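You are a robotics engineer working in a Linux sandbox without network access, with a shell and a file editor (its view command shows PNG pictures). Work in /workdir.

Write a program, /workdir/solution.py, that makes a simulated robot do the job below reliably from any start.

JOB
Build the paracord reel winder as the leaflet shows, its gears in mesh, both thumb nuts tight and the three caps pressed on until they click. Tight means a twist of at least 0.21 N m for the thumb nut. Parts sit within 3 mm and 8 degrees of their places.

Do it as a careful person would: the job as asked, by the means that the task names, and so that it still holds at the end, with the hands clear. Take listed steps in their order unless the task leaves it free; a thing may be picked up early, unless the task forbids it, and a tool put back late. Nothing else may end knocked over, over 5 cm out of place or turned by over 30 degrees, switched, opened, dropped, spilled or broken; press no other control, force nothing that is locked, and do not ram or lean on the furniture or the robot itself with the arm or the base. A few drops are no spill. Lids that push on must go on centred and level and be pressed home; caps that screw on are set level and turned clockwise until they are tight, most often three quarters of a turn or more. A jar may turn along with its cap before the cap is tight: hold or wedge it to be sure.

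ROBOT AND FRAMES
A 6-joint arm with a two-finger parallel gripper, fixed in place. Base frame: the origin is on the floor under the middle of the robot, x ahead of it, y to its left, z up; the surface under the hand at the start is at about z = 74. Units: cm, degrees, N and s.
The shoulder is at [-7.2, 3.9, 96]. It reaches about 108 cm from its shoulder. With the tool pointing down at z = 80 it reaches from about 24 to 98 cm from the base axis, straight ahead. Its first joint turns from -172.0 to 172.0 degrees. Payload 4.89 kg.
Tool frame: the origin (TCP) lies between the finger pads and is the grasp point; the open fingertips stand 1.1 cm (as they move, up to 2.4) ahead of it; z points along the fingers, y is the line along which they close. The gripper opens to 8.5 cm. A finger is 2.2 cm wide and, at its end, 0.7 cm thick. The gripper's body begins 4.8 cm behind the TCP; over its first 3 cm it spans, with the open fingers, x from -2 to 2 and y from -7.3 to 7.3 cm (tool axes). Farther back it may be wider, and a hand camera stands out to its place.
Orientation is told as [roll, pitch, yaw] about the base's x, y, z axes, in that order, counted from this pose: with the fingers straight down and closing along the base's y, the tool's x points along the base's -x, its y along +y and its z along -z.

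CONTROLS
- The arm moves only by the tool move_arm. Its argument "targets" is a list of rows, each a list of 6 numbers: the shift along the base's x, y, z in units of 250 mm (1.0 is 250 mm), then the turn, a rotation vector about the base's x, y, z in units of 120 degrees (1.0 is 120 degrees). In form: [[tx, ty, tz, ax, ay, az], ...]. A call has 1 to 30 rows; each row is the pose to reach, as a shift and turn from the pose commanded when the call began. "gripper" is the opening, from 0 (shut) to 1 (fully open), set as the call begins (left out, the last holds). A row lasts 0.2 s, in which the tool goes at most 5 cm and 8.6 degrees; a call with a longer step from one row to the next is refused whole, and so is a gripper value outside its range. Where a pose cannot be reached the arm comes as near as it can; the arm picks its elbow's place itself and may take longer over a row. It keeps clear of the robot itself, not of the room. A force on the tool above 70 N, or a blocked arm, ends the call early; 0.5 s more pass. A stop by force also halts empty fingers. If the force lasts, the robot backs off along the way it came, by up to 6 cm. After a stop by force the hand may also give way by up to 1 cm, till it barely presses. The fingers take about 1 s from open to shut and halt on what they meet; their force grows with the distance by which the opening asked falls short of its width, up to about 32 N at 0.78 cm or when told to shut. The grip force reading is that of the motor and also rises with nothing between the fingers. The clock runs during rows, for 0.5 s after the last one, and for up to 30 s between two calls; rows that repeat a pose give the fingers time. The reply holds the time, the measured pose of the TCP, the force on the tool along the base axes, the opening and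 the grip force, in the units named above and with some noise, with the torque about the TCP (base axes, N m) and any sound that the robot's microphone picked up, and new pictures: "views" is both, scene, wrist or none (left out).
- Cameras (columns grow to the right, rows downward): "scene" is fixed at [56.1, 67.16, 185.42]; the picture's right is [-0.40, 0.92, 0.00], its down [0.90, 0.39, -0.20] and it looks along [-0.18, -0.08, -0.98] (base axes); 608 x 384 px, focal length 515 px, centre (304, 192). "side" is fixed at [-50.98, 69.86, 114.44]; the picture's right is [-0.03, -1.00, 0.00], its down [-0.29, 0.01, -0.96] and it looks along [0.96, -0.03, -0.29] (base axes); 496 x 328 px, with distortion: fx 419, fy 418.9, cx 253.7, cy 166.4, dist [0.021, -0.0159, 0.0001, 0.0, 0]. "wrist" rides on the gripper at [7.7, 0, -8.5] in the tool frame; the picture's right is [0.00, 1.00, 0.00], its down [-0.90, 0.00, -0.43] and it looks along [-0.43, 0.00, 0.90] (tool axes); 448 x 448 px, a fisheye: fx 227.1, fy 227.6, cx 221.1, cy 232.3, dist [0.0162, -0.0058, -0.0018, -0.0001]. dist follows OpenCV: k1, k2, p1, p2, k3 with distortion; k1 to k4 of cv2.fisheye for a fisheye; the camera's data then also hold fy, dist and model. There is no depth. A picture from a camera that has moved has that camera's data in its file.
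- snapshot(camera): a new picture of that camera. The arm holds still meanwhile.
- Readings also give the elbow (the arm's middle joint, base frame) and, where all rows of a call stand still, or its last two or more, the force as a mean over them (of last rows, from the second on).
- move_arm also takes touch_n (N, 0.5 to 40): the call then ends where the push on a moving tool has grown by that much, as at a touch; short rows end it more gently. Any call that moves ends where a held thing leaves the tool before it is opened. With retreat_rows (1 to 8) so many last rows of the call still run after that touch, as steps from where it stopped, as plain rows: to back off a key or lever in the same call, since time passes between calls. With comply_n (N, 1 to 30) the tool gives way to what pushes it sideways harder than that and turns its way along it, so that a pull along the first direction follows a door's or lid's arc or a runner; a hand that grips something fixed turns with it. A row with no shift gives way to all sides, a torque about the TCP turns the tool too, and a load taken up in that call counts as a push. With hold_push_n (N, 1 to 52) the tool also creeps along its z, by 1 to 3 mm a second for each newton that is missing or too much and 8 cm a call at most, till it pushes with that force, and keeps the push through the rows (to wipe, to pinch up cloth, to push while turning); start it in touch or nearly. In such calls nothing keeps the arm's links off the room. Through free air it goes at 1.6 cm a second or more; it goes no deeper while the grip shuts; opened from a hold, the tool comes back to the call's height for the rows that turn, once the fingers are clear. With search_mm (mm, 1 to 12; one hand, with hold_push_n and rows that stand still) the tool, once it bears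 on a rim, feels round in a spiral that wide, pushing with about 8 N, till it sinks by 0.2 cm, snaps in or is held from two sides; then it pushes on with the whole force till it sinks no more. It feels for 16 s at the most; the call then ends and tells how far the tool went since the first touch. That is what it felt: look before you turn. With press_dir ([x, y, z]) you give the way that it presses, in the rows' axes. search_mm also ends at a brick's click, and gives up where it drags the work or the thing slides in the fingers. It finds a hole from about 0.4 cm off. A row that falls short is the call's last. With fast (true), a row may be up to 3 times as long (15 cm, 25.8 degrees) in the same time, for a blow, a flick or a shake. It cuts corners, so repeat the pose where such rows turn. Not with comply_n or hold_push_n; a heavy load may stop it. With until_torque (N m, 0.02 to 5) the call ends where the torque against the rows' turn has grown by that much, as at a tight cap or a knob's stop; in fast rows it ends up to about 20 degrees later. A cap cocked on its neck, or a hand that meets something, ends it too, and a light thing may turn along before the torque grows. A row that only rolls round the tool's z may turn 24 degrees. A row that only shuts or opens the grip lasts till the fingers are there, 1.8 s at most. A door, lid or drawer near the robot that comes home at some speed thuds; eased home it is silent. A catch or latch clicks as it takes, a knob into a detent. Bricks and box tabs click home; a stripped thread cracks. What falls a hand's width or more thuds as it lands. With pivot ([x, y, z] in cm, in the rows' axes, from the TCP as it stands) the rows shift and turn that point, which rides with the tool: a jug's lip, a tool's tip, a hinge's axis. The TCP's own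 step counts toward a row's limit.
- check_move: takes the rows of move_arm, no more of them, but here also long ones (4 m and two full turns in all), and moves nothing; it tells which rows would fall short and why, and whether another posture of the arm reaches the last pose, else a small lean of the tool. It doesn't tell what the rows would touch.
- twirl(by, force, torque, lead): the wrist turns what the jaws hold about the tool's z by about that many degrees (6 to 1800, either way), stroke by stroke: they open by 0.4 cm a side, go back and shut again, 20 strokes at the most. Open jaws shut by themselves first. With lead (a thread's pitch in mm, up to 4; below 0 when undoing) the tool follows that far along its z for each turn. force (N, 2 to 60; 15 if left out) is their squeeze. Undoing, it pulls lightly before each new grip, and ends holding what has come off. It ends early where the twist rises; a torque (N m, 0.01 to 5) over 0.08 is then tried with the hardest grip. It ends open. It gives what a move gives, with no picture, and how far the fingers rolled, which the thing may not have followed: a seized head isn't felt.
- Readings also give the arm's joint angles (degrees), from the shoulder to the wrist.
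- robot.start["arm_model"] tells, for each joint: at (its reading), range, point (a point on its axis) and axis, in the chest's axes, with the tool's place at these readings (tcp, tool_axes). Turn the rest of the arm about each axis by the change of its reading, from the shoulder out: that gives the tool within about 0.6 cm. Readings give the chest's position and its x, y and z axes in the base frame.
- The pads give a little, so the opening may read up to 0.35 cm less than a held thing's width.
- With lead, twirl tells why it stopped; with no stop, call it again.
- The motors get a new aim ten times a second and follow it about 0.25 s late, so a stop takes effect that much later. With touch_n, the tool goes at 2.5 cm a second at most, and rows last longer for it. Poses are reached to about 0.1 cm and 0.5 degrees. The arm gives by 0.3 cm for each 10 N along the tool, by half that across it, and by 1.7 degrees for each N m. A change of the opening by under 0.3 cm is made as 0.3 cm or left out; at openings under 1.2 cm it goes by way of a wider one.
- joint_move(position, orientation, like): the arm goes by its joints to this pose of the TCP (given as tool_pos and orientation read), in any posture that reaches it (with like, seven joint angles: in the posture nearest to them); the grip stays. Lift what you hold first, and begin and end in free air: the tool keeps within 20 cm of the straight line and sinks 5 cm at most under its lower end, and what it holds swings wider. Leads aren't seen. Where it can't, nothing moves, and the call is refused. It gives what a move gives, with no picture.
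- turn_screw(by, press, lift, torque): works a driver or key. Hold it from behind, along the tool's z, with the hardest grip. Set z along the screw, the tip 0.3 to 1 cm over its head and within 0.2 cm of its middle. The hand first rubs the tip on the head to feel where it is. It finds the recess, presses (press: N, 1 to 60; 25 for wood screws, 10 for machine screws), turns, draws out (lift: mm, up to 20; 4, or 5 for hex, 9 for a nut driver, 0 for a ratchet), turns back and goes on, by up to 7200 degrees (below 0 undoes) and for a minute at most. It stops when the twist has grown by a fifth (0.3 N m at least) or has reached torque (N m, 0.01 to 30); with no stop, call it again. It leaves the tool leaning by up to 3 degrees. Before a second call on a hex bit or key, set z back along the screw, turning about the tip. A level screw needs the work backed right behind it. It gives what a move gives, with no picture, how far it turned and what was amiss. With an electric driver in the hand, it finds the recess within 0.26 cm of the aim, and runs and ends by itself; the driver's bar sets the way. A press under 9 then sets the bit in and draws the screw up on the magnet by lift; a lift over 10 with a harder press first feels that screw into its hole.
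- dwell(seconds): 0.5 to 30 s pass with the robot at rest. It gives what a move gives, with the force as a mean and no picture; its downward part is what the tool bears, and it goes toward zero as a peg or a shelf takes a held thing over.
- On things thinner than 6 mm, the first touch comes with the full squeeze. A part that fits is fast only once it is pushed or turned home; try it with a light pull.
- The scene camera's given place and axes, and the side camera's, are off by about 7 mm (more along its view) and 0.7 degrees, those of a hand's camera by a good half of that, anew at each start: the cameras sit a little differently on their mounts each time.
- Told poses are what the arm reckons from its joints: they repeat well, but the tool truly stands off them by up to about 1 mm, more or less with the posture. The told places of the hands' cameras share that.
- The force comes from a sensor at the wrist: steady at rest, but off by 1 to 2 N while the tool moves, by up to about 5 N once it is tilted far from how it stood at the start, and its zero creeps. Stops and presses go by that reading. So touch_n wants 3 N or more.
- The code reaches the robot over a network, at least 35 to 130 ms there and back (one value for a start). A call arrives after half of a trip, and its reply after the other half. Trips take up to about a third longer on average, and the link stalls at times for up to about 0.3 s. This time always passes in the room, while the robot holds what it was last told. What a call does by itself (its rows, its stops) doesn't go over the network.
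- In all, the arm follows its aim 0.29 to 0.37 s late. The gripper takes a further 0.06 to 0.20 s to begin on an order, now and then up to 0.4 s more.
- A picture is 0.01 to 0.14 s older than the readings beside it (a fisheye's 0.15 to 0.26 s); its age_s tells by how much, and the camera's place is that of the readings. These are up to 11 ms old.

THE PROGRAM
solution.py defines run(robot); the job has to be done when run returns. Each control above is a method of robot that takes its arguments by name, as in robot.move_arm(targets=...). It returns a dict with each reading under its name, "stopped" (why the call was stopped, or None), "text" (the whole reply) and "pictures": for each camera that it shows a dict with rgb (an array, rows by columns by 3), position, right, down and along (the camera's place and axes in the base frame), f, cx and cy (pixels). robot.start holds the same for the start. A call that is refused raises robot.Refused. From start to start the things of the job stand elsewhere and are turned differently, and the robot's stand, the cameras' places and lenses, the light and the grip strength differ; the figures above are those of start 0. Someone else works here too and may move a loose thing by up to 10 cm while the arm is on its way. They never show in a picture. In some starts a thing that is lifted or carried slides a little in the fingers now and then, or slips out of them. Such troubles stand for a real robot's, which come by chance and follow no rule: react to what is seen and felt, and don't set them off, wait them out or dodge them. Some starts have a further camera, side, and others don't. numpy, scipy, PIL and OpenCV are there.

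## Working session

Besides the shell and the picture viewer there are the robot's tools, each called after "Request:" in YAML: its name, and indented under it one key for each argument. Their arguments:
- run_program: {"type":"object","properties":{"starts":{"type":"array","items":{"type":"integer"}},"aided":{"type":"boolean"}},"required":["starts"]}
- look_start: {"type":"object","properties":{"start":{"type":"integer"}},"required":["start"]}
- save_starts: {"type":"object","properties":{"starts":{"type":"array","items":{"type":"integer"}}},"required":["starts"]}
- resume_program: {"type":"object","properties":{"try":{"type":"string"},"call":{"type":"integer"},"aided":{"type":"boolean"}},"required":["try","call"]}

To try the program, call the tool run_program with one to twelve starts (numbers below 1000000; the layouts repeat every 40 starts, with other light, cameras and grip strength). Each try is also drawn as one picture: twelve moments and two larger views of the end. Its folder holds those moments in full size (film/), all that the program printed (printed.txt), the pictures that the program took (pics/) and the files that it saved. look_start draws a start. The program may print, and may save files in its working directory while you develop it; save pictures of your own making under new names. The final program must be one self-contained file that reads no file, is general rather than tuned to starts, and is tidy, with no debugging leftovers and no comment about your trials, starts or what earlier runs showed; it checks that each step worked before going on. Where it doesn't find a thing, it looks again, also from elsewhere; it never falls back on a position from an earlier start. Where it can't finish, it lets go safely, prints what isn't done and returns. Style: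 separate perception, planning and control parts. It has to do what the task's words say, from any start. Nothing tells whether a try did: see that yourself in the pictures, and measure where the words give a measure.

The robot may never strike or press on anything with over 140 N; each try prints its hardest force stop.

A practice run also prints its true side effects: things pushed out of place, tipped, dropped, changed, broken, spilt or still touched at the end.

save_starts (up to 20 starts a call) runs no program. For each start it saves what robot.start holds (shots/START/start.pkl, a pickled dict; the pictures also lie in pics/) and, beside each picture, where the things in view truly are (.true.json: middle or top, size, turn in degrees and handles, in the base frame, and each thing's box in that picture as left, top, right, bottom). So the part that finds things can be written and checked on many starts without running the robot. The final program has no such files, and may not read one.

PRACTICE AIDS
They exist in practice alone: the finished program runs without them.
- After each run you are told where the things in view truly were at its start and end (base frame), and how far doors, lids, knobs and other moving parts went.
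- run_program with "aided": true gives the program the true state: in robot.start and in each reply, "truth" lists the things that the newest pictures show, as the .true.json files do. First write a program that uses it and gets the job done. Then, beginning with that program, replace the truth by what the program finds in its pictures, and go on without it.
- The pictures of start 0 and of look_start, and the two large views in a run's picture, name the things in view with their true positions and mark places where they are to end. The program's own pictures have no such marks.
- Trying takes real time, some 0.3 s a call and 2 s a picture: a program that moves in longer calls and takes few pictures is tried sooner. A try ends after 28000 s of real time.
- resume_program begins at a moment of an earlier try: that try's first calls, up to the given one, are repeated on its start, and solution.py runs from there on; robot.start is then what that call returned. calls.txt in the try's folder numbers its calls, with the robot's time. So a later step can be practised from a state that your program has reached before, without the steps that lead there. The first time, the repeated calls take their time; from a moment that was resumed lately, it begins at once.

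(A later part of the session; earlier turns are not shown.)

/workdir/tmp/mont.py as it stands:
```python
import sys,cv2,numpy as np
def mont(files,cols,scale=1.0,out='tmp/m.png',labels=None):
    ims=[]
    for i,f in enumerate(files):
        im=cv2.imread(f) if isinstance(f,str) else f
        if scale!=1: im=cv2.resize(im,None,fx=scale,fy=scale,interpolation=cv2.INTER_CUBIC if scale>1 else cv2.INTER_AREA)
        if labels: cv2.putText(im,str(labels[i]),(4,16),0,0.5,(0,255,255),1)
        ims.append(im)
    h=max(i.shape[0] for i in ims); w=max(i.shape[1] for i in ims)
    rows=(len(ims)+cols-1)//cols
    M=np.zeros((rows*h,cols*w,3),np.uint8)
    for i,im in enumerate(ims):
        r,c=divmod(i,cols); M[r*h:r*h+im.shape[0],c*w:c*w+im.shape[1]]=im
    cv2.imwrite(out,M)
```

```bash
cd /workdir && cat src/65_handling.py
```

```text
# ----------------------------------------------------------------------------------------------
# Control: looking about
# ----------------------------------------------------------------------------------------------

CARRY_HEIGHT, SEARCH_HEIGHT = 5.5, 10.5
SURVEY_SPOTS = ((33, -16), (33, 10), (11, -3), (11, -18), (-11, -18), (-11, -3), (-33, 10), (-33, -16))
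BASE_LOOKS = ((-7, 0, 20), (0, 45, 0), (7, 90, 25), (7, 180, 20), (0, 135, 0), (-7, 90, -5))    # x, yaw, lean
CLOSE_LOOKS = ((0, 0), (0, 30), (120, 25), (-120, 25))                                          # yaw, lean


class Impasse(Exception):
    """The job cannot go on."""


def travel(arm, scene, goal, opening=None, load=(), views="none", lowest=CARRY_HEIGHT):
    """Moves the hand over everything to this pose, and to this opening on the way."""
    openings = arm.opening, arm.opening if opening is None else opening
    route, options = plan_route(Relief(scene), arm.aim, goal, openings, load, lowest), {}
    if route is None:
        raise Trouble("there is no way for the arm")
    if opening is not None:
        arm.follow(route[:2])
        route, options = route[2:], {"gripper": min(1.0, opening / FULL_OPENING)}
    if not arm.follow(route, settle=2, views=views, **options):
        scene.blocked.append(goal)
        raise Trouble(f"the arm was stopped: {arm.stopped}")
    arm.tare()


def insist(name, find, *looks):
    """Takes one look after another until `find` makes something of the views; returns that with them."""
    views = []
    for look in looks:
        views += look()
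        found = find(views) if views else None
        if found is not None:
            return found, views
    raise Impasse(f"the {name} is not to be found")


class Lookout:
    """Takes the empty hand's camera about and keeps the scene up to date."""

    def __init__(self, arm):
        self.arm = arm
        table, _ = insist("table", lambda views: find_table(views, views[0].on_level(views[0].centre, TABLE_HEIGHT)),
                          lambda: [View(arm.reply["pictures"]["scene"])], lambda: [arm.scene_view(), arm.view()])
        self.scene = Scene(table)

    def look_at(self, target, distance, lowest=14.0, **wishes):
        """A view of this point from above, or none if the arm cannot get there."""
        arm, scene = self.arm, self.scene
        screens = scene.screens()[:1] if scene.leaflet is not None else ()
        look = plan_look(Relief(scene), arm.aim, target, distance, lowest, screens, **wishes)
        if look is None:
            return []
        travel(arm, scene, look, FULL_OPENING, views="wrist", lowest=SEARCH_HEIGHT)
        return [arm.view()]

    def look_over(self, spots=SURVEY_SPOTS, distance=27.0, **wishes):
        return [view for x, y in spots for view in self.look_at(carry(self.scene.table.frame, (x, y, 0)), distance, **wishes)]

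    def look_round(self, target):
        """Close views of a point from above and from three sides."""
        yaw = yaw_of(self.arm.aim)
        return [view for turn, lean in CLOSE_LOOKS for view in self.look_at(target, 22.0, yaw=yaw + turn, lean=lean)]

    def look_along_base(self):
        scene = self.scene
        along = yaw_of(scene.table.frame) + wrap(yaw_of(scene.base) - yaw_of(scene.table.frame), 180)
        return [view for x, yaw, lean in BASE_LOOKS
                for view in self.look_at(carry(scene.base, (x, 0, BASE_TOP)), 22.0, 15.0, yaw=along + yaw, lean=lean)]

    def survey(self):
        """Finds the leaflet, the base and the parts; returns the close views of the base."""
        scene, high = self.scene, functools.partial(self.look_over, distance=48.0, lowest=35.0)
        leaflet, far = insist("leaflet", lambda views: find_leaflet(views, scene.table),
                              lambda: high(((-12, 0), (12, 0)), lean=20), lambda: high(((25, 5), (0, 5), (-25, 5)), lean=10))
        scene.leaflet = refine_leaflet(leaflet, far)
        scene.base, views = insist("base", lambda views: find_base(far + views, scene), self.look_over, lambda: self.look_over(lean=20))
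        close = self.look_along_base()
        views += close
        self.calibrate(close, far + views)
        scene.table = refine_table(scene.table, far + views)
        scene.leaflet = refine_leaflet(scene.leaflet, far + views)
        scene.loose = find_parts([step.kind for step in STEPS], views, scene, scene.table.frame[:3, 3], scene.table.radius)
        for kind in SEARCH_ORDER:
            missing = sum(step.kind is kind for step in STEPS) - sum(part.kind is kind for part in scene.loose)
            scene.lost += [Part(kind, scene.table.frame, True) for _ in range(missing)]
        return close

    def calibrate(self, close, others=()):
        """Learns the hand camera's mount and the base's pose from close views of the base."""
        mount, base, support = fit_mount(close, self.scene.base)
        if support < LEAST_SUPPORT:
            raise Trouble("the base is not seen clearly")
        self.arm.mount, self.scene.base = mount, base
        for view in others:
            view.remount(mount)

    def relocate_base(self):
        """Finds the base again after it has been moved."""
        scene, before = self.scene, self.scene.base
        base, _ = insist("base", lambda views: find_base(views, scene),
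                         lambda: [view for x in (-8, 8) for view in self.look_at(carry(before, (x, 0, 0)), 36.0, 22.0)], self.look_over)
        scene.base = upright(*base[:3, 3], yaw_of(before) + wrap(yaw_of(base) - yaw_of(before), 180))
        scene.base, support = fit_base(self.look_along_base(), scene)
        if support < LEAST_SUPPORT:
            raise Trouble("the base is not seen clearly")

    def review(self, view):
        """Notes as lost what this view shows to have been moved; tells whether all was in its place."""
        moved = [part for part in self.scene.loose if has_moved(part, view, self.scene)]
        self.scene.lose(moved)
        return not moved

    def search(self, lost, step):
        """Finds a part again: round where it last was, on the pin of this step, or else anywhere on the table; or None."""
        scene, views, tried = self.scene, [], []
        near = scene.table.nearest(lost.middle)
        pin = carry(scene.base, (step.x, 0, step.z))
        on_pin = find_on_pin(step, self.look_round(pin), scene) if lost.kind is step.kind and gap(near, pin) < 3.0 else (0.0, None)
        for aside in ((0, 0, 0), (9, -4, 0), (-9, -4, 0)):
            views += self.look_at(scene.table.nearest(near + scene.table.frame[:3, :3] @ aside), 26.0)
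            score, part = max(self.recognise(lost, views, near, 15.0, tried), on_pin, key=lambda find: find[0])
            if score > SURE_EVIDENCE:
                return part
        for lean in (0, 20):
            views = self.look_over(lean=lean)
            for _ in range(2):
                score, part = self.recognise(lost, views, scene.table.frame[:3, 3], scene.table.radius, tried)
                if score > SURE_EVIDENCE:
                    return part
        return None

    def recognise(self, lost, views, centre, reach, tried):
        """The evidence for the likeliest sighting of a lost part, away from the places tried, and the part as seen."""
        scene, kind = self.scene, lost.kind
        for part in find_parts([kind], views, scene, centre, reach + kind.radius) if lost.stocked and views else ():
            return math.inf, part
        places = landing_places(scene, centre, reach)
        for place in tried:
            places = places[np.linalg.norm((places - place)[:, :2], axis=1) > 1.5]
        _, guess = find_fallen(kind, places, views, scene)
        if guess is None:
            return 0.0, None
        tried.append(guess.middle)
        close = self.look_round(guess.middle)
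        score, part = find_fallen(kind, landing_places(scene, guess.middle, 2.0), close, scene)
        return max((score, part), find_propped(part, close, scene), key=lambda find: find[0]) if part else (0.0, None)


# ----------------------------------------------------------------------------------------------
# Control: handling the parts
# ----------------------------------------------------------------------------------------------

SEATED_TWIST, FIRM_TWIST = 0.15, 0.3     # N m; a nut counts as tight from 0.21 on
MOST_STROKES = 36
PECKS = [(along, across) for across in (0.0, 0.15, -0.15) for along in (0.0, 0.14, -0.14, 0.28, -0.28)] + [(0.45, 0), (-0.45, 0), (0, 0)]


class Hand:
    """Takes parts, sets them in their places, and presses or screws them home."""

    def __init__(self, arm, scene):
        self.arm, self.scene = arm, scene
        self.part = None     # the part in the fingers
        self.grasp = None    # how it was taken
        self.held = None     # its pose in the tool frame

    @property
    def frame(self):
        """The held part's pose."""
        return self.arm.tool @ self.held

    def go(self, goal, opening=None, views="none"):
        shape = self.part and self.part.kind.shape
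        load = [carry(self.held, points) for points in (shape.edges[::3, :3], *shape.solids())] if self.part else ()
        travel(self.arm, self.scene, goal, opening, load, views)

    def bring(self, frame, views="none"):
        """Carries the held part to this pose."""
        self.go(frame @ inverse(self.held), views=views)

    def take(self, part, grasp):
        """Comes down round a part, closes on it and lifts it a little."""
        arm, kind = self.arm, part.kind
        arm.follow([shifted(grasp.tool, (HEADROOM - 1.0) * UP)])
        arm.follow([grasp.tool], 0.5, 2, touch_n=10.0)
        if arm.tool[2, 3] - grasp.tool[2, 3] > 0.25:
            self.give_up(part, grasp, f"the fingers did not get down round the {kind.name}")
        arm.ease_off()
        arm.grip(0.0, "wrist")
        if not -0.45 < arm.opening - grasp.width < 0.3:
            arm.grip(grasp.opening)
            self.give_up(part, grasp, f"the fingers did not close on the {kind.name}")
        self.scene.take_up(part)
        self.part, self.grasp, self.held = Part(kind, part.frame), grasp, inverse(arm.tool) @ part.frame
        arm.load_width = arm.opening
        self.check_hold(arm.view())
        arm.rise(2.0, 0.7)

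    def give_up(self, part, grasp, reason):
        """Backs off from a grasp that has failed; the part has to be looked at anew."""
        self.scene.blocked.append(grasp.tool)
        self.scene.lose([part])
        self.arm.rise(HEADROOM)
        raise Trouble(reason)

    def push(self, push):
        """Comes down behind a part with the shut fingertips and pushes it along; it then has to be looked at anew."""
        arm, part = self.arm, push.part
        self.go(shifted(push.tool, HEADROOM * UP), 0.0)
        self.scene.blocked.append(push.tool)
        self.scene.lose([part])
        if arm.sink(HEADROOM, 6.0, 0.5):
            arm.follow([shifted(push.tool, push.way)], 0.3, touch_n=6.0)
            covered = arm.aim[:3, 3] - push.tool[:3, 3]
            part.frame = shifted(part.frame, covered)
            arm.follow([shifted(arm.aim, -0.08 * covered)])
        arm.rise(HEADROOM)

    def check_hold(self, view):
        """Learns from a view how the part sits in the fingers; tells whether it is still about as it was taken."""
        held = fit_held(self.part.kind, self.held, view)
        if held is not None:
            self.held = held
        return held is not None

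    def let_go(self, opening, views="none"):
        """Opens and rises; the part counts as lost until it has been seen again."""
        self.arm.ease_off()
        self.scene.lost.append(self.part.at(self.frame))
        self.part = None
        self.arm.grip(opening)
        self.arm.rise(HEADROOM, 1.5, settle=2, views=views)

    def set_down(self, release):
        """Sets the held part on the table."""
        self.bring(shifted(release.frame, 3.0 * UP))
        self.arm.sink(3.05, 5.0, 0.3)
        self.let_go(release.opening)

    def get_free(self):
        """Empties the hand after a mishap: what is still in it is set down on the table."""
        arm, width = self.arm, self.grasp.width
        arm.grip(0.0)
        arm.ease_off()
        holding = arm.opening > min(1.0, width - 0.3)
        if not holding or not arm.rise(HEADROOM, 0.5, touch_n=8.0):
            self.let_go(width + 1.0)
            return
        arm.load_width = arm.opening
        release = plan_setting_down(self.scene, self.part.kind, self.grasp, self.held)
        if release is None:
            raise Impasse(f"there is no room to set the {self.part.kind.name} down")
        self.set_down(release)

    def hover(self, step, goal):
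        """Brings the part over its seat; returns its goal there as the hand camera sees it, or None if the base has moved."""
        scene, kind, on_base = self.scene, step.kind, inverse(self.scene.base) @ goal
        over = shifted(on_base, (step.entry + 1.5 - on_base[2, 3]) * UP)
        for tool in plan_sightings(scene, scene.base @ over @ inverse(self.held), self.arm.opening, kind is PLATE):
            self.go(tool, views="wrist")
            view = self.arm.view()
            if not self.check_hold(view):
                raise Trouble(f"the {kind.name} has slid in the fingers")
            base = refit_base(view, scene, [(kind.shape, view.tool @ self.held)])
            if base is not None:
                scene.base = base
                self.bring(base @ over)
                return base @ on_base
        return None

    def lower(self, step, goal):
        """Lowers the part from over its seat and works it in where it is held up; the smooth cord guide bears only a light push."""
        arm, kind = self.arm, step.kind
        entry, home = shifted(goal, (self.scene.base[2, 3] + step.entry - goal[2, 3]) * UP), goal[2, 3] + step.leeway
        arm.follow([shifted(entry, 0.3 * UP) @ inverse(self.held)], 0.6, 2)
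        wiggles = [functools.partial(self.wiggle, angle) for angle in kind.wiggles]
        push, searches = (10.0, 0.2), [arm.give_way, arm.feel_round] * 2
        if kind is GUIDE:
            push = 5.0, 0.08
            searches = [remedy for offset in PECKS for remedy in (wiggles[0], functools.partial(self.peck, entry, *offset))]
        while True:
            arm.sink(self.frame[2, 3] - home + 0.45, *push)
            if self.frame[2, 3] < home:
                return
            entered = self.frame[2, 3] < entry[2, 3] - (0.25 if kind is GUIDE else 0.6)
            remedies = wiggles if wiggles and (entered or not searches) else searches
            if not remedies:
                self.scene.blocked.append(arm.aim)
                raise Trouble(f"the {kind.name} does not go into its place")
            remedies.pop(0)()

    def wiggle(self, angle):
        """Turns the held part to and fro about its axis, less far where the hand has little room."""
        arm, relief, about = self.arm, Relief(self.scene), self.frame[:3, 3]
        while angle > 12 and max(relief.crowding(turned(arm.aim, side * angle * UP, about), arm.opening) for side in (-1, 1)) == math.inf:
            angle -= 4
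        arm.wiggle(about, angle)

    def peck(self, entry, along, across):
        """Lifts the part off the flat rim that holds it up, and brings it over another point near its entry.

        The height of the rim tells where along the camera's line of sight the part really is.
        """
        arm, frame = self.arm, self.frame
        sight, miss = frame[:3, 3] - carry(arm.tool, CAMERA_IN_TOOL), entry[2, 3] - frame[2, 3]
        if 0.08 < abs(miss) < 0.4:
            self.held = inverse(arm.tool) @ shifted(frame, sight * miss / sight[2])
        arm.rise(0.5)
        arm.follow([shifted(entry, rotation((0, 0, yaw_of(arm.aim))) @ (along, across, 0.3)) @ inverse(self.held)], 0.6, 2)

    def touch(self, point, force, swing=0):
        """Comes down on a point with the shut fingertips; returns how far above it they stopped."""
        tool = plan_press(self.scene, point, swing)
        if tool is None:
            raise Trouble("there is no room to press")
        self.go(shifted(tool, 1.6 * UP), 0.0)
        self.arm.sink(2.3 + ARM_GIVE * force, force, 0.15)
        return self.arm.tool[2, 3] - tool[2, 3]

    def press(self, point, force):
        """Presses on a point and rises again; returns how far above it the fingertips stopped."""
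        proud = self.touch(point, force)
        self.arm.rise(2.5)
        return proud

    def seat_plate(self, step):
        top = step.z + PLATE.height
        if max(self.press(carry(self.scene.base, (x, 0, top)), 15.0) for x in PLATE_PRESSES) > 0.2:
            raise Trouble("the bridge plate does not lie flat")

    def seat_guide(self, step):
        if abs(self.press(carry(self.scene.base @ step.seat, GUIDE.height * UP), 8.0)) > 0.25:
            raise Trouble("the cord guide does not stand in its slot")

    def screw_down(self, step):
        """Turns a nut down its stud and tightens it; where the fingers slip, the fingertips press and turn it."""
        arm, grip = self.arm, plan_twirl(self.scene, step)
        if grip is None:
            raise Trouble("there is no room to turn the thumb nut")
        seat, opening = self.scene.base @ step.seat, NUT.width + 0.9
        self.go(shifted(seat @ grip, 2.5 * UP), opening)
        if not arm.sink(2.5, 10.0, 0.4):
            raise Trouble("the fingers met something beside the thumb nut")
        for _ in range(MOST_STROKES):
            if arm.stroke(seat @ grip, opening, SEATED_TWIST, 23.0) or arm.opening < NUT.width - 0.5:
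                break
        tight = arm.opening > NUT.width - 0.5 and arm.stroke(seat @ grip, opening, FIRM_TWIST, 4.0)
        arm.grip(opening)
        arm.rise(3.0)
        proud = self.touch(carry(seat, NUT.height * UP), 8.0, 0 if tight else 60)
        tight = abs(proud) < 0.13 and (tight or arm.rub_round(47.0, 60.0, FIRM_TWIST))
        arm.rise(3.5)
        if not tight:
            raise Trouble("the thumb nut is not down and tight")

    def press_cap(self, step):
        """Presses a cap that has not yet clicked."""
        top = carry(self.scene.base @ step.seat, CAP.height * UP)
        for force in (32.0, 45.0):
            proud = self.press(top, force)
            if "snap" in self.arm.heard or abs(proud) < 0.1:
                return
            if proud < 0:
                break
        raise Trouble("the cap does not click on")
```

```bash
cd /workdir && cat src/50_planning.py src/55_grasps.py
```

```text
# ----------------------------------------------------------------------------------------------
# Planning: what the arm reaches, and what is in its way
# ----------------------------------------------------------------------------------------------

WALL_GAPS = (2.2, 0.0, 15.0)     # room beside the table: right, behind, left
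ROLL_LIMIT = 168.0
LOWER_HALF = np.array([(0, 0, -1)] + [heading(yaw) * c - UP * s for yaw in range(0, 360, 45)
                                      for c, s in ((1, 0), (0.71, 0.71))])


def posture(tool):
    """The last joint's angle and balls (centre, radius) round the arm; None if out of reach."""
    axis = tool[:3, 2]
    wrist = tool[:3, 3] - TOOL_LENGTH * axis
    swing = bearing(wrist - SHOULDER) - math.degrees(math.asin(WRIST_ASIDE / max(gap(wrist, SHOULDER), 14.0)))
    ahead, left = heading(swing), heading(swing + 90)
    back = np.cross(left, axis)
    back /= np.linalg.norm(back)
    knuckle = wrist + WRIST_LINK * back
    forearm_end = knuckle - WRIST_ASIDE * left
    span = np.linalg.norm(forearm_end - SHOULDER)
    if not 22.0 < span < UPPER_ARM + FOREARM - 0.9:
        return None
    rise = math.asin((forearm_end - SHOULDER)[2] / span)
    rise += math.acos((UPPER_ARM ** 2 + span ** 2 - FOREARM ** 2) / (2 * UPPER_ARM * span))
    elbow = SHOULDER + UPPER_ARM * (ahead * math.cos(rise) + UP * math.sin(rise))
    links = ((elbow, elbow + 15 * left, 6.5), (elbow, forearm_end, 4.5), (forearm_end - 1.8 * left, knuckle, 4.5),
             (knuckle + 2 * back, wrist, 4.5), (wrist - 2 * axis, wrist + 10 * axis, 4.5))
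    balls = np.array([(*centre, radius) for start, end, radius in links for centre in np.linspace(start, end, 5)])
    if (np.linalg.norm(balls[:, :2] - MAST, axis=1) - balls[:, 3]).min() < MAST_RADIUS:
        return None
    roll = math.degrees(math.atan2(np.cross(back, tool[:3, 0]) @ axis, back @ tool[:3, 0]))
    return roll, balls


class Relief:
    """A height map of the table with all that is on it, if wished without one part or step.

    It is kept in copies that are widened by growing margins.
    """

    CELL, MARGINS, RIM = 0.2, (0.25, 0.6, 1.3), 4.0

    def __init__(self, scene, without=None):
        table, leaflet = scene.table, scene.leaflet
        self.table, self.to_table, self.blocked, self.costs = table, inverse(table.frame), scene.blocked, {}
        size = np.ceil(2 * (table.half + self.RIM) / self.CELL).astype(int)
        heights = np.full(size[::-1], table.z, np.float32)
        if leaflet is None:
            heights += LEAFLET_LENGTH
        else:
            cells = grid(*(np.arange(count) * self.CELL - half - self.RIM for count, half in zip(size, table.half)))
            x, y, _ = np.moveaxis(carry(inverse(leaflet) @ table.frame, cells), -1, 0)
            lean = math.radians(LEAFLET_LEAN)
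            rise = np.clip((y + 0.25) / math.tan(lean), 0.0, LEAFLET_LENGTH * math.cos(lean))
            heights += rise * (np.abs(x) < LEAFLET_WIDTH / 2 + 0.4)
        for corners in (carry(frame, solid) for shape, frame in scene.things(without) for solid in shape.solids()):
            outline = cv2.convexHull(np.round(self._cells(corners)).astype(np.int32))
            mask = cv2.fillConvexPoly(np.zeros(heights.shape, np.uint8), outline, 1) > 0
            heights[mask] = np.maximum(heights[mask], corners[:, 2].max())
        self.maps = [cv2.dilate(heights, cv2.getStructuringElement(cv2.MORPH_ELLIPSE, (2 * round(margin / self.CELL) + 1,) * 2))
                     for margin in self.MARGINS]

    def _cells(self, points):
        return (carry(self.to_table, points)[..., :2] + self.table.half + self.RIM) / self.CELL

    def heights(self, points, level):
        columns, rows = np.round(self._cells(points)).astype(int).T
        inside = (columns >= 0) & (rows >= 0) & (columns < self.maps[0].shape[1]) & (rows < self.maps[0].shape[0])
        heights = np.full(len(points), self.table.z)
        heights[inside] = self.maps[level][rows[inside], columns[inside]]
        return heights

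    def wall_room(self, points):
        x, y, _ = carry(self.to_table, points).T
        (length, depth), (right, behind, left) = self.table.half, WALL_GAPS
        return np.minimum(np.minimum(length + right - x, depth + behind - y), length + left + x)

    def arm_room(self, tool, opening):
        """How far arm and hand stay off the walls and the arm off things; negative where it cannot take this pose."""
        arm = posture(tool)
        if arm is None or abs(arm[0]) > ROLL_LIMIT:
            return -100.0
        centres, radii = arm[1][:, :3], arm[1][:, 3]
        hand = carry(tool, gripper_points(round(opening, 1))[::7])
        room = min((self.wall_room(centres) - radii).min(), self.wall_room(hand).min())
        for level, margin, left in ((2, 1.5, 1.5), (1, 0.6, 0.5), (0, 0.2, -100.0)):
            if self.lift_needed((centres[:, None] + (radii[:, None, None] + margin) * LOWER_HALF).reshape(-1, 3), level) < 0:
                break
            room = min(room, left)
        return room

    def lift_needed(self, points, level):
        """How far these points have to rise to be above everything."""
        return (self.heights(points, level) - points[:, 2]).max()

    def crowding(self, tool, opening):
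        """A cost for how close this pose comes to things and walls; infinite where it touches them."""
        points = carry(tool, gripper_points(round(opening, 1)))
        if self.lift_needed(points, 0) > -0.1:
            return math.inf
        room = self.arm_room(tool, opening)
        if room < 0:
            return math.inf
        close = [cost for level, cost in ((1, 2.0), (2, 0.7)) if self.lift_needed(points, level) > -0.1]
        return sum(close) + 0.8 * max(0.0, 3.5 - room) + 3.0 * max(0.0, 1.0 - room) + max(0.0, abs(posture(tool)[0]) - 140) / 20

    def descent_cost(self, tool, opening, headroom):
        """The cost of coming down to this pose from above; infinite where that cannot be done."""
        key = (tool.round(2) + 0.0).tobytes(), opening, headroom
        if key not in self.costs:
            cost = self.crowding(tool, opening)
            cost += sum(4.0 * (tool[:3, 1] @ other[:3, 1]) ** 6 for other in self.blocked if gap(tool[:3, 3], other[:3, 3]) < 2.0)
            self.costs[key] = cost if cost < math.inf and self.arm_room(shifted(tool, headroom * UP), opening) >= 0 else math.inf
        return self.costs[key]


def blend(start, goal, turn):
    """Poses in small steps from start to goal, with the tool turning by `turn` about the vertical."""
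    yaw, lean = yaw_of(start), lean_of(start)
    count = 1 + int(max(gap(start[:3, 3], goal[:3, 3]) / 2.0, abs(turn) / 7.0, abs(lean_of(goal) - lean) / 5.0))
    between = [pose(start[:3, 3] + share * (goal[:3, 3] - start[:3, 3]),
                    tool_axes(yaw + share * turn, lean + share * (lean_of(goal) - lean)))
               for share in np.arange(1, count) / count]
    return [start, *between, goal]


def arch(relief, poses, points, level, lowest):
    """The same way, rising no earlier and staying up no longer than these points of the hand need."""
    needed = []
    for tool in poses:
        placed = carry(tool, points)
        needed.append(tool[2, 3] + max(relief.lift_needed(placed, level) + 1.0 + 0.5 * level, lowest - placed[:, 2].min()))
    needed = np.pad(needed, 1, "edge")
    needed = np.r_[poses[0][2, 3], np.maximum(np.maximum(needed[:-2], needed[2:]), needed[1:-1]), poses[-1][2, 3]]
    heights = np.minimum(np.maximum.accumulate(needed), np.maximum.accumulate(needed[::-1])[::-1])
    return [shifted(tool, (z - tool[2, 3]) * UP) for tool, z in zip([poses[0], *poses, poses[-1]], heights)]


def courses(start, goal, hub):
    """Level ways from start to goal, the plainest first: straight, or by a place where the tool turns."""
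    middle = (start[:3, 3] + goal[:3, 3]) / 2
    short = wrap(yaw_of(goal) - yaw_of(start))
    for via, turn in itertools.product((None, middle, (middle + hub) / 2, hub), (short, short - math.copysign(360, short))):
        if via is None:
            yield blend(start, goal, turn)
            continue
        for before, after in ((0.0, 1.0), (0.5, 0.5), (0.0, 0.0), (1.0, 1.0)):
            first, second = (pose(via, tool_axes(yaw_of(start) + share * turn, lean_of(end) * (before != after)))
                             for share, end in ((before, start), (after, goal)))
            yield (blend(start, first, before * turn) + blend(first, second, (after - before) * turn)
                   + blend(second, goal, (1 - after) * turn))


def plan_route(relief, start, goal, openings, load=(), lowest=0.0):
    """A way for the tool over everything, while its opening goes from one value to another.

    load: points of a held part in the tool frame.  lowest: the least height over the table on the way.
    """
    points = np.vstack([gripper_points(opening) for opening in np.unique(np.linspace(*openings, 3).round(1))] + [*load])
    hub = carry(relief.table.frame, (0, 6 - relief.table.half[1], 0))
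    hub[2] = min(start[2, 3], goal[2, 3])
    at_start, at_goal = (relief.arm_room(tool, max(openings)) for tool in (start, goal))
    least_room = min(2.0, at_goal, at_start if at_start > -10.0 else 0.0) - 0.3
    for level, floor in ((2, lowest), (1, lowest), (0, lowest), (0, 0.0)):
        for poses in courses(start, goal, hub):
            route = arch(relief, poses, points, level, relief.table.z + floor)
            checked = route[1:] if at_start > -10.0 else [tool for tool in route if gap(tool[:3, 3], start[:3, 3]) > 8.0]
            if all(relief.arm_room(tool, max(openings)) >= max(least_room, -10.0) for tool in checked):
                return route
    return None


def plan_look(relief, tool, target, distance, lowest, screens=(), yaw=None, lean=0.0):
    """A pose near this one from which the hand camera looks down at the target."""
    options = []
    for trial_yaw, trial_lean, aside in itertools.product(range(0, 360, 15), (-35, -20, -10, 0, 10, 20, 35), (10, -10, 28)):
        axes = tool_axes(trial_yaw, trial_lean)
        eye = target - distance * tool_axes(trial_yaw, trial_lean + aside)[:, 2]
        turn = abs(wrap(trial_yaw - (yaw_of(tool) if yaw is None else yaw)))
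        cost = abs(trial_lean + aside - lean) / 10 + abs(aside - 10) / 15 + abs(trial_lean) / 40 + turn / (90 if yaw is None else 15)
        options.append((cost, pose(eye - axes @ CAMERA_IN_TOOL, axes), eye))
    for _, look, eye in sorted(options, key=lambda option: option[0]):
        look = shifted(look, max(0.0, relief.table.z + lowest - look[2, 3]) * UP)
        hidden = any(shape.hides(carry(inverse(frame), eye), carry(inverse(frame), target), 0.0) for shape, frame in screens)
        if not hidden and relief.crowding(shifted(look, -2.0 * UP), FULL_OPENING) < math.inf \
                and relief.arm_room(look, FULL_OPENING) > 3.0:
            return look
    return None
# ----------------------------------------------------------------------------------------------
# Planning: how to take a part and where to set it
# ----------------------------------------------------------------------------------------------

MOST_LEAN = 65
HEADROOM = 7.0       # free height that a grasp needs above it, for looking and lifting


@dataclass
class Grasp:
    """The tool's pose round a part, the part's width there, and the opening with which the hand comes down."""
    cost: float
    tool: np.ndarray
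    width: float
    opening: float = 0.0


@dataclass
class Release:
    """A part's pose where it is let go, and the opening with which the hand goes up."""
    cost: float
    frame: np.ndarray
    opening: float


@dataclass
class Move:
    """A loose part's way to its seat, or to another place on the table."""
    part: Part
    grasp: Grasp
    release: Release
    to_seat: bool


@dataclass
class Push:
    """Where the shut fingertips come down behind a loose part, and their way from there."""
    part: Part
    tool: np.ndarray
    way: np.ndarray


@functools.cache
def grip_on(width, tips, yaw, lean):
    """The tool's pose round the z axis at this opening, with the lowest corner of the fingertips at this height."""
    axes, angle = tool_axes(yaw, lean), math.radians(lean)
    aside = float(np.clip(1.5 * math.tan(angle), -0.7, 0.7))
    height = tips + (FINGER_HALF_WIDTH - abs(aside)) * abs(math.sin(angle))
    return pose(height * UP - axes @ (aside, 0.0, finger_reach(width)), axes)


def upright_grasps(part, fineness):
    """The ways to take a part that stands on its foot, with angles in steps of `fineness`."""
    kind = part.kind
    leans = range(-MOST_LEAN + MOST_LEAN % fineness, MOST_LEAN + 1, fineness)
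    for lean, (rank, tips), yaw in itertools.product(leans, enumerate(kind.tips), range(0, 360, 180 if kind is PLATE else fineness)):
        tool = part.frame @ grip_on(kind.width, tips, yaw, lean)
        yield Grasp(abs(lean) / 8 + 0.4 * rank + round(10 * abs(tool[2, 1]), 1), tool, kind.width)


def waist_grasps(part):
    """The ways to take a fallen part with the fingers closing level: across its axis, or from end to end."""
    kind, tilt = part.kind, tilt_of(part.frame)
    along, leans = bearing(part.frame[:3, 2]), range(-MOST_LEAN, MOST_LEAN + 1, 5)
    holds = list(itertools.product(range(0, 360, 20 if tilt > 170 else 180), kind.waists))
    if abs(tilt - 90) < 5 and not kind.period:
        holds += [(turn, (0, kind.height / 2, kind.height)) for turn in (90, 270)]
    for (turn, (x, z, width)), lean, depth in itertools.product(holds, leans, (1.0, 0.7, 0.55, 0.4, 0.3)):
        tool = upright(*carry(part.frame, (x, 0, z)), along) @ grip_on(width, -depth, turn, lean)
        yield Grasp((lean / 25) ** 2 + 3 * (1.0 - depth), tool, width)


def all_grasps(part):
    return waist_grasps(part) if part.fallen else upright_grasps(part, 5)


def misses(shape, frame, tool, opening):
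    """Whether the hand, at this opening, can go straight up and down round a thing."""
    return not shape.lies_over(frame, carry(tool, gripper_points(round(opening, 1))), 0.15).any()


def closes_freely(part, grasp):
    """Whether the fingers, closing on a part, touch it only where they are meant to."""
    points = carry(inverse(part.frame) @ grasp.tool, gripper_points(round(grasp.width + 0.3, 1)))
    return not part.kind.shape.contains(points, 0.1).any()


def plan_release(relief, kind, grasp, held, goals, rise, budget=math.inf):
    """The cheapest of these goals, (cost, pose) pairs, to which the hand can come down by `rise` with a part."""
    best, grip = None, inverse(held)
    for cost, frame in goals:
        if cost >= budget:
            continue
        tool = frame @ grip
        cost += abs(wrap(yaw_of(tool) - yaw_of(grasp.tool))) / 600
        if cost >= budget or abs(lean_of(tool)) > MOST_LEAN + 1:
            continue
        for opening in (grasp.width + 1.0, grasp.width + 2.0)[:1 + (kind is GUIDE)]:
            total = cost + relief.descent_cost(tool, opening, rise)
            if total < budget and misses(kind.shape, frame, tool, opening):
                best, budget = Release(total, frame, opening), total
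    return best


def plan_transfer(scene, part, grasps, goals_for, rise):
    """The best grasp and release for a loose part, or None; goals_for(held) lists the goals for a grasp."""
    relief, best, budget = Relief(scene, part), None, math.inf
    for grasp, (play, tightness) in itertools.product(sorted(grasps, key=lambda grasp: grasp.cost), ((2.0, 0.0), (1.0, 1.0))):
        cost, opening = grasp.cost + tightness, grasp.width + play
        if cost < budget:
            cost += relief.descent_cost(grasp.tool, opening, HEADROOM)
        if cost < budget and misses(part.shape, part.frame, grasp.tool, opening) and closes_freely(part, grasp):
            held = inverse(grasp.tool) @ part.frame
            release = plan_release(relief, part.kind, grasp, held, goals_for(held, grasp.width), rise, budget - cost)
            if release:
                best, budget = (Grasp(cost, grasp.tool, grasp.width, opening), release), cost + release.cost
    return best


def plan_fitting(scene, part, step):
    """The best way to bring a part to its seat; a bush may be let slide down the end of its shaft.

    Of the parts that do not stand level only the cord guide goes there at once: it cannot be stood on the table first.
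    """
    kind, seat, rise = part.kind, scene.base @ step.seat, step.entry + 2.0 - step.z

    def goals(fineness, tidy_cost=0.0):
        drops = (0.0, 1.0, 2.7) if kind is BUSH else (0.0,)
        listed = [(0.5 * drop, seat @ upright(0, 0, drop, turn)) for drop in drops for turn in range(0, 360, kind.period or fineness)]
        return lambda held, width: [(cost + tidy_cost * tilt_of(TOOL_DOWN @ held[:3, :3]), frame) for cost, frame in listed]

    if part.fallen and kind is GUIDE:
        return plan_transfer(scene, part, waist_grasps(part), goals(5, 0.1), rise)
    if tilt_of(part.frame) > 1.0:
        return None
    return (plan_transfer(scene, part, upright_grasps(part, 10), goals(10), rise)
            or plan_transfer(scene, part, upright_grasps(part, 5), goals(5), rise))


def free_spots(scene, relief, kind):
    """The places on the table with the most room round them."""
    cells = scene.table.cells(2.0, 8.0).reshape(-1, 3)
    taken = scene.table.cells(1.0).reshape(-1, 3)
    taken = taken[relief.heights(taken, 1) > scene.table.z + 0.1]
    room = np.array([np.linalg.norm(taken - cell, axis=1).min() for cell in cells])
    merit, spots = np.minimum(room, 11.0) - 0.05 * np.linalg.norm(cells - scene.base[:3, 3], axis=1), []
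    for cell, around in zip(cells[np.argsort(-merit)], room[np.argsort(-merit)]):
        if len(spots) < 4 and around > min(kind.radius + 1.5, 6.0) and all(gap(cell, spot) > 8 for spot in spots) \
                and relief.arm_room(pose(cell + 4.0 * UP, tool_axes(bearing(cell))), 5.0) > 3.0:
            spots.append(cell)
    return spots


def resting_cost(kind, tilt):
    """A cost for letting a part go in this tilt: it should come to rest on its foot, or else nearer to that."""
    tilt = min(tilt, 180 - tilt) if kind.reversible else tilt
    costs = [abs(tilt - rest) / 12 + (rest / 9 if rank else 0.0) for rank, rest in enumerate(kind.tilts)
             if abs(tilt - rest) <= (3.0 if rank else kind.slack)]
    return min(costs, default=math.inf)


def righting_cost(relief, spot, frame):
    """A cost for taking a part up again from this pose: if it lies on its side, the fingers have to lean towards its foot."""
    if not 60 < tilt_of(frame) < 170:
        return 0.0
    along = round(bearing(frame[:3, 2]), -1)
    return min(relief.descent_cost(pose(spot) @ grip_on(2.0, 0.4, along + turn, lean), 4.0, HEADROOM) + extra
               for turn, lean, extra in ((0, -50, 0.0), (180, 40, 2.0)))


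def table_goals(relief, kind, spots, held, width):
    """Goals for setting a held part down on one of these spots."""
    corners, goals = np.vstack(kind.shape.solids()), []
    for lean in range(-MOST_LEAN, MOST_LEAN + 1, 5):
        frame = pose(axes=tool_axes(0, lean)) @ held
        cost = resting_cost(kind, tilt_of(frame))
        if cost == math.inf:
            continue
        lowest = carry(frame, corners)[:, 2].min()
        drop = max(0.0, lowest + 0.2 - (gripper_points(round(width, 1)) @ tool_axes(0, lean)[2]).min())
        frame = shifted(frame, (drop - lowest) * UP - carry(frame, kind.height / 2 * UP) * (1, 1, 0))
        for (rank, spot), yaw in itertools.product(enumerate(spots if drop < 1.0 else ()), range(0, 360, 30)):
            goal = upright(*spot, yaw) @ frame
            if kind is not PLATE or relief.lift_needed(carry(goal, kind.shape.edges[:, :3]), 2) < 0:
                goals.append((cost + (lean / 25) ** 2 + 5 * drop + 0.3 * rank + righting_cost(relief, spot, goal), goal))
    return sorted(goals, key=lambda goal: goal[0])


def plan_staging(scene, part):
    """A way to move a part to a free place, more nearly upright, from where it can be taken in a better way."""
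    relief = Relief(scene)
    goals_for = functools.partial(table_goals, relief, part.kind, free_spots(scene, relief, part.kind))
    return plan_transfer(scene, part, all_grasps(part), goals_for, HEADROOM)


def sample_grasps(part, floor, count=30):
    """A few of the ways in which a part could be taken if it lay in the open at this height."""
    grasps = list(all_grasps(part))
    mixed = (grasps[index] for index in np.random.default_rng(0).permutation(len(grasps)))
    return list(itertools.islice((grasp for grasp in mixed if carry(grasp.tool, gripper_points(round(grasp.width, 1)))[:, 2].min() > floor + 0.1
                                  and closes_freely(part, grasp) and misses(part.shape, part.frame, grasp.tool, grasp.width + 2.0)), count))


def push_ways(relief, part, body):
    """The shifts by which a part can be pushed to where it can be taken, the most promising first."""
    grasps, options = sample_grasps(part, body[:, 2].min()), []
    inset = min(3.0, relief.table.inset(body).min())
    for direction in map(heading, range(0, 360, 10)):
        for length in np.arange(1.0, 13.1, 0.5):
            way = length * direction
            if relief.lift_needed(body + way, 0) > 0.3 or relief.table.inset(body + way).min() < inset:
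                break
            if length in (2, 4, 6, 9, 13):
                free = sum(relief.descent_cost(shifted(grasp.tool, way), grasp.width + 2.0, HEADROOM) < math.inf for grasp in grasps)
                options += [(0.03 * length - math.sqrt(free / len(grasps)), way)] if free else []
    return [way for _, way in sorted(options, key=lambda option: option[0])]


def pushing_poses(relief, part, body, direction):
    """The poses in which the shut fingertips can come down behind a part, the best first."""
    offsets, left, options = body - part.middle, np.cross(UP, direction), []
    behind = -(offsets[np.abs(offsets @ left) < 1.6] @ direction).min()
    heights = [z for z in body[:, 2].min() + (0.2, 0.8, BASE_TOP + 0.2) if z < body[:, 2].max() - 0.4]
    for (rank, z), turn, lean in itertools.product(enumerate(heights), range(0, 360, 15), (0, -15, 15, -30, 30, -45)):
        grip = grip_on(0.0, 0.0, round(bearing(direction)) + turn, lean)
        fingers = carry(grip, gripper_points(0.0))
        ahead = (fingers[fingers[:, 2] < min(body[:, 2].max() - z, 2.5)] @ direction).max()
        for aside in (0.0, -0.6, 0.6) if turn % 90 == 0 else (0.0,):
            tool = shifted(grip, (*part.middle[:2], z) - (behind + ahead + 0.3) * direction + aside * left)
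            cost = relief.descent_cost(tool, 0.0, HEADROOM)
            if cost < math.inf and misses(part.shape, part.frame, tool, 0.0):
                options.append((cost + rank + 3 * abs(aside) + abs(lean) / 15 + abs(wrap(turn, 90)) / 15, tool))
    return [tool for _, tool in sorted(options, key=lambda option: option[0])]


def plan_push(scene, part):
    """A way to push a part that cannot be taken where it lies, or None."""
    relief, body, poses = Relief(scene, part), carry(part.frame, part.shape.skin()), {}
    for way in push_ways(relief, part, body):
        direction, shares = round(bearing(way)), np.linspace(0.0, 1.0, 2 + int(np.linalg.norm(way)))
        if direction not in poses:
            poses[direction] = pushing_poses(relief, part, body, heading(direction))
        for tool in poses[direction]:
            if all(relief.descent_cost(shifted(tool, share * way), 0.0, HEADROOM) < math.inf for share in shares[::-1]):
                return Push(part, tool, way)
    return None


def plan_move(scene, step):
    """The next move for a step: a part to its seat, else that part to a better place, else its neighbour out of the way."""
    parts = [part for part in scene.loose if part.kind is step.kind]
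    parts = [part for part in parts if not part.stocked] or parts
    for to_seat in (True, False):
        plans = [(part, plan_fitting(scene, part, step) if to_seat else plan_staging(scene, part)) for part in parts]
        moves = [Move(part, *plan, to_seat) for part, plan in plans if plan]
        if moves:
            return min(moves, key=lambda move: move.grasp.cost + move.release.cost)
    for part in parts:
        if not part.on_stand and (push := plan_push(scene, part)):
            return push
    for part in parts:
        cleared = copy.copy(scene)
        for other in sorted(scene.loose, key=lambda other: gap(other.middle, part.middle))[1:5]:
            cleared.loose = [kept for kept in cleared.loose if kept is not other]
            if (plan_staging(cleared, part) or not part.on_stand and plan_push(cleared, part)) and (plan := plan_staging(scene, other)):
                return Move(other, *plan, False)
    return None


def plan_setting_down(scene, kind, grasp, held):
    """Where to set the part in the hand down on the table."""
    relief = Relief(scene)
    goals = table_goals(relief, kind, free_spots(scene, relief, kind), held, grasp.width)
    return plan_release(relief, kind, grasp, held, goals, HEADROOM)


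def landing_places(scene, centre, reach):
    """The points round this one at which a part can lie: on the table, or on the broad top of something."""
    relief = Relief(scene)
    places = square_cells(centre, reach, 0.3).reshape(-1, 3)
    places[:, 2] = relief.heights(places, 0)
    around = np.array([relief.heights(places + 1.8 * heading(yaw), 0) for yaw in range(0, 360, 30)])
    return places[((np.abs(around - places[:, 2]) < 0.02).mean(0) > 0.4) & (scene.table.inset(places) > 0)]


def plan_sightings(scene, tool, opening, wide):
    """Poses at and beside this one from which to look at the base, past a held part that may be wide."""
    relief = Relief(scene)
    beside = [shifted(tool, side * scene.base[:3, 1] + UP) for side in (-7.0, 7.0)]
    beside = sorted((look for look in beside if relief.arm_room(look, opening) > 1.0), key=lambda look: gap(look[:3, 3], SHOULDER))
    return beside if wide else [tool] + beside


def plan_twirl(scene, step):
    """The upright grip on a nut from which the hand has the most room for a quarter turn back."""
    seat = scene.base @ step.seat
    relief = Relief(scene, step)
    costs = [relief.descent_cost(seat @ grip_on(NUT.width, NUT.tips[0], yaw, 0), NUT.width + 1.0, 5.0) for yaw in range(0, 360, 5)]
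    swept = [np.roll(costs, 1 - index)[:21] for index in range(len(costs))]
    index = int(np.argmin([cost.max() + cost.mean() for cost in swept]))
    return grip_on(NUT.width, NUT.tips[0], 5 * index, 0) if np.isfinite(swept[index].max()) else None


def plan_press(scene, point, swing=0):
    """The pose in which the shut fingertips, upright, rest on this point and can turn clockwise by `swing`."""
    relief = Relief(scene)
    tools = [pose(point + finger_reach(0.0) * UP, tool_axes(yaw)) for yaw in range(0, 360, 10)]
    costs = np.array([relief.descent_cost(shifted(tool, 0.4 * UP), 0.0, 4.0) for tool in tools])
    costs = np.max([np.roll(costs, turn // 10) for turn in range(0, swing + 1, 10)], 0)
    return tools[int(costs.argmin())] if costs.min() < math.inf else None
```

```bash
cd /workdir && cat dev/lib.py dev/dbg.py dev/sub.py; ls; ls tries | tail -30
```

```text
import glob,json,pickle,sys,os
sys.path.insert(0,'/workdir/tmp')
from mont import mont
_src=''.join(open(f).read()+'\n\n' for f in sorted(glob.glob('/workdir/src/*.py')))
open('/workdir/tmp/_all.py','w').write(_src)
exec(compile(_src,'/workdir/tmp/_all.py','exec'))
np.set_printoptions(precision=3,suppress=True,linewidth=160)
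CAM_IN_TOOL=pose([7.687,0,-8.4],np.array([[0,1,0],[-0.9028,0,-0.4301],[-0.4301,0,0.9028]]).T)
def V(png,mount=np.zeros(6),opening=8.5):
    p=json.load(open(png[:-4]+'.json')); p['rgb']=cv2.imread(png)[...,::-1]
    v=View(p,None,opening,mount)
    if 'wrist' in png: v.tool=v.told@inverse(CAM_IN_TOOL)
    return v
def draw(view,items,centre=None,size=60,zoom=6,lab='',screens=()):
    c=view.project(np.array(centre,float)) if centre is not None else view.centre
    x0,y0=c[0]-size,c[1]-size
    M=np.array([[zoom,0,-x0*zoom],[0,zoom,-y0*zoom]])
    im=cv2.warpAffine(np.ascontiguousarray(view.rgb[...,::-1]),M,(int(2*size*zoom),)*2,flags=cv2.INTER_CUBIC)
    im=(255*(im/255.)**0.7).astype(np.uint8)
    for shape,fr in items:
        e=edges_in_view(shape,fr,view,screens)
        if len(e)==0: continue
        for p in view.project(carry(fr,e[:,:3])):
            cv2.circle(im,(int((p[0]-x0)*zoom*4),int((p[1]-y0)*zoom*4)),4,(0,255,0),-1,cv2.LINE_AA,2)
    cv2.putText(im,lab,(4,14),0,0.45,(0,255,255))
    return im
def REC(run):
    "-> scene view, truth dict list, [(tag, View)]"
    sc,tr,rec=pickle.load(open(f'/workdir/runs/{run}/rec.pkl','rb'))
    T={}
    for l in [tr]+[r[4] or [] for r in rec]:
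        for t in l: T[(t['name'],tuple(t['centre']))]=t
    return View(sc),list(T.values()),[(r[0],View(r[1],r[2],r[3])) for r in rec]
def SITE(run):
    "calibrated survey: table, leaflet, base, views, truth"
    sc,T,vs=REC(run); W=[v for _,v in vs]; f=f'/workdir/runs/{run}/site.pkl'
    if not os.path.exists(f):
        table=find_table([sc],sc.on_level(sc.centre,74)); L=find_leaflet(W[:2],table); scr=[(leaflet_shape(),leaflet_sheet(L))]
        m,B,_=calibrate(W[10:],find_base(W[:10],table,scr))
        for v in W: v.remount(m)
        table=refine_table(table,W[:10]); pickle.dump((table.frame,table.half,L,B,m),open(f,'wb'))
    fr,h,L,B,m=pickle.load(open(f,'rb'))
    for v in W: v.remount(m)
    return Table(fr,h),L,B,W,T
NAMES={'shaft bush':BUSH,'large gear':LARGE_GEAR,'middle gear':MIDDLE_GEAR,'small gear':SMALL_GEAR,'pillar':PILLAR,'bridge plate':PLATE,'crank':CRANK,'winder reel':REEL,'cord guide':GUIDE,'shaft cap':CAP,'thumb nut':NUT,'winder base':BASE}
def true_part(t):
    k=NAMES[t['name']]; fr=upright(*t['centre'][:2],74+k.rest,t['yaw'])
    return Part(k,fr@upright(1.53,0,0) if k is CRANK else fr,True)
KN={k.name:k for k in SEARCH_ORDER}
def RUN(run):
    "-> list of (record, View, Scene) of a job run"
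    out=[]
    for r in pickle.load(open(f'/workdir/runs/{run}/rec.pkl','rb')):
        sc=Scene(Table(*r['table'])); sc.leaflet=r['leaflet']; sc.base=r['base']; sc.loose=[Part(KN[n],f) for n,f in r['loose']]; sc.built={STEPS[i]:f for i,f in r['built']}
        for p in sc.loose: p.stocked=not p.fallen and abs(p.frame[2,3]-74-p.kind.rest)<0.25
        for d,b,f in r.get('rests',()): s=Shape(); s.drums=d; s.blocks=b; sc.stands.append((s,f))
        out.append((r,View(r['pic'],r['tool'],r['opening'],r['mount']),sc))
    return out
def TRUTH(run):
    "true parts at the start, from the aided records (first sighting of each)"
    T=[]
    for r in pickle.load(open(f'/workdir/runs/{run}/rec.pkl','rb')):
        if r['caller']!='look_at': break
        for t in r['truth'] or []:
            if t['name'] in NAMES and not any(u['name']==t['name'] and gap(u['centre'],t['centre'])<1 for u in T): T.append(t)
    return [true_part(t) for t in T]
def SURVEY(run):
    "-> calibrated survey views, empty scene, parts found in the run"
    R=RUN(run); n=next(i for i,(r,_,_) in enumerate(R) if r['loose']); W=[v for _,v,_ in R[:n]]
    for v in W: v.remount(R[n][0]['mount'])
    sc=R[n][2]; found=sc.loose; sc.loose=[]; return W,sc,found
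import pickle, time, traceback
np.set_printoptions(precision=2,suppress=True,linewidth=200)
LOG=open('log.txt','w'); REC=[]; STATE={}; EVENTS=[]
def log(*a): print(*a,file=LOG,flush=True)
def short(r):
    if isinstance(r,np.ndarray) and r.shape==(4,4): return '%s/%.1f'%(r[:3,3],yaw_of(r))+('/t%.0f'%tilt_of(r) if 3<tilt_of(r)<177 else '')
    if isinstance(r,(float,np.floating)): return '%.2f'%r
    if isinstance(r,(tuple,list)): return '('+','.join(short(x) for x in r[:4])+')'
    if isinstance(r,Part): return r.kind.name+short(r.frame)+('/flip' if tilt_of(r.frame)>177 else '')
    if isinstance(r,Kind): return r.name
    if isinstance(r,Step): return '%s@%.1f'%(r.kind.name,r.x)
    if isinstance(r,Grasp): return 'G[c%.1f lean%.0f yaw%.0f o%.1f]'%(r.cost,lean_of(r.tool),yaw_of(r.tool),r.opening)
    if isinstance(r,Move): return short((r.part,r.grasp,r.release,r.to_seat))
    if isinstance(r,Push): return 'PUSH'+short((r.part,r.tool,r.way))
    if isinstance(r,Release): return 'R[c%.1f %s]'%(r.cost,short(r.frame))
    if isinstance(r,(View,Scene,Shape)): return '_'
    return str(r)
def spy(owner,name,args=True):
    f=owner[name] if isinstance(owner,dict) else getattr(owner,name)
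    def g(*a,**k):
        shown=a if isinstance(owner,dict) else a[1:]; t=time.time()
        try: r=f(*a,**k)
        except (Trouble,Impasse) as e:
            if not hasattr(e,'seen'): e.seen=1; log('  !',name,e,'#%d'%STATE['n']); EVENTS.extend(['%s#%d'%(str(e).replace('the ','')[:40],STATE['n'])]*(str(e)!='drop'))
            raise
        b=STATE['b']; A=b.arm; extra=''
        if not isinstance(owner,dict):
            extra='t%.0f #%d F%.1f w%.2f %s'%(A.reply['time_s'],STATE.get('n',0),A.push,A.opening,'S' if A.stopped else '')
            if b.hand.part: extra+=' foot%s'%carry(inverse(b.scene.base),b.hand.frame[:3,3])
        if name in('push','peck','search','set_down','rub_round','press_cap','relocate_base','feel_round'): EVENTS.append((r.kind.name.split()[0]+'%.0f'%tilt_of(r.frame) if r else 'NOTFOUND') if name=='search' else name)
        log('  ',name,short(shown) if args else '','->',short(r),extra,'(%.0fs)'%(time.time()-t) if time.time()-t>20 else ''); return r
    if isinstance(owner,dict): owner[name]=g
    else: setattr(owner,name,g)
for n in ('sink','give_way','feel_round','wiggle','rub_round'): spy(Arm,n)
for c in (Builder,Hand,Lookout):
    for n in [n for n,f in vars(c).items() if callable(f) and n[0]!='_' and n not in('go','bring','look_at','look_over','look_round','look_along_base','review','check_hold','secure','install','let_go','press','regain','advance','find_lost','give_up')]: spy(c,n,n in('complete','search'))
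for n in ('fit_held','refit_base','find_fallen','find_propped','find_on_pin','is_seated','fit_mount','fit_base','plan_move'): spy(globals(),n,False)
_init=Builder.__init__
def init(s,r): STATE['b']=s; _init(s,r)
Builder.__init__=init
_view=Arm.view
def view(s):
    v=_view(s); b=STATE['b']; sc=b.scene; h=b.hand
    REC.append(dict(pic=dict(s.reply['pictures']['wrist']),tool=s.tool,opening=s.opening,mount=s.mount,truth=s.reply.get('truth'),caller=traceback.extract_stack()[-2].name,n=STATE.get('n',0),
        held=h.held,part=h.part and h.part.kind.name,table=(sc.table.frame,sc.table.half),leaflet=sc.leaflet,base=sc.base,loose=[(p.kind.name,p.frame) for p in sc.loose],built=[(STEPS.index(k),f) for k,f in sc.built.items()],rests=[(s.drums,s.blocks,f) for s,f in sc.stands]))
    if h.part and s.reply.get('truth'):
        k=h.part.kind; fr=s.tool@h.held; c=carry(fr,(-1.53*(k is CRANK),0,k.height/2))
        T=[t for t in s.reply['truth'] if k.name in t['name']]
        if T:
            t=min(T,key=lambda t:np.linalg.norm(t['centre']-c)); log('    truth-held',(t['centre']-c)@tool_axes(yaw_of(s.tool)),'%.0f'%wrap(t['yaw']-yaw_of(fr),k.period or 1),t.get('size'),t.get('tilt',''))
    return v
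Arm.view=view
class Count:
    def __init__(s,r): s.r=r; s.start=r.start; s.Refused=r.Refused
    def __getattr__(s,n):
        def f(**k):
            STATE['n']=STATE.get('n',0)+1; r=getattr(s.r,n)(**k)
            if r.get('heard'): log('   heard',r['heard'],'#%d'%STATE['n'])
            if r.get('stopped') and 'as much as was asked' not in r['stopped']: log('   STOP',r['stopped'][:110],'#%d'%STATE['n'],r.get('wrist_torque'))
            if r.get('grip_force',0)>15 and 'gf' not in STATE and STATE['b'].hand.part: STATE['gf']=r['grip_force']
            if r.get('stops so far')!=STATE.get('stops') and 'tool_pos' in r: STATE['stops']=r.get('stops so far'); log('   STOPS',STATE['stops'],r.get('hardest press of base, trunk or arm so far'))
            return r
        return f
_run=run
def run(robot):
    t0=time.time()
    try: _run(Count(robot))
    except Exception: log(traceback.format_exc()); print(traceback.format_exc().splitlines()[-1][:200])
    b=STATE['b']; print('grip',STATE.get('gf'),'done',len(b.done),'sim %.0f real %.0f calls %d'%(b.arm.reply['time_s'],time.time()-t0,STATE['n']),'; '.join(EVENTS)[-700:])
    pickle.dump(REC,open('rec.pkl','wb'))
def sub(f,*pairs):
    f='/workdir/'+f; s=open(f).read()
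    for a,b in zip(pairs[::2],pairs[1::2]):
        assert s.count(a)>=1,(f,a)
        s=s.replace(a,b)
    open(f,'w').write(s)
def between(f,a,b,new):
    f='/workdir/'+f; s=open(f).read(); i=s.index(a); j=s.index(b,i+1) if b else len(s)
    open(f,'w').write(s[:i]+new+s[j:])
bak
build.sh
dev
pics
runs
shots
solution.py
src
start0
tmpls: cannot access 'tries': No such file or directory
```

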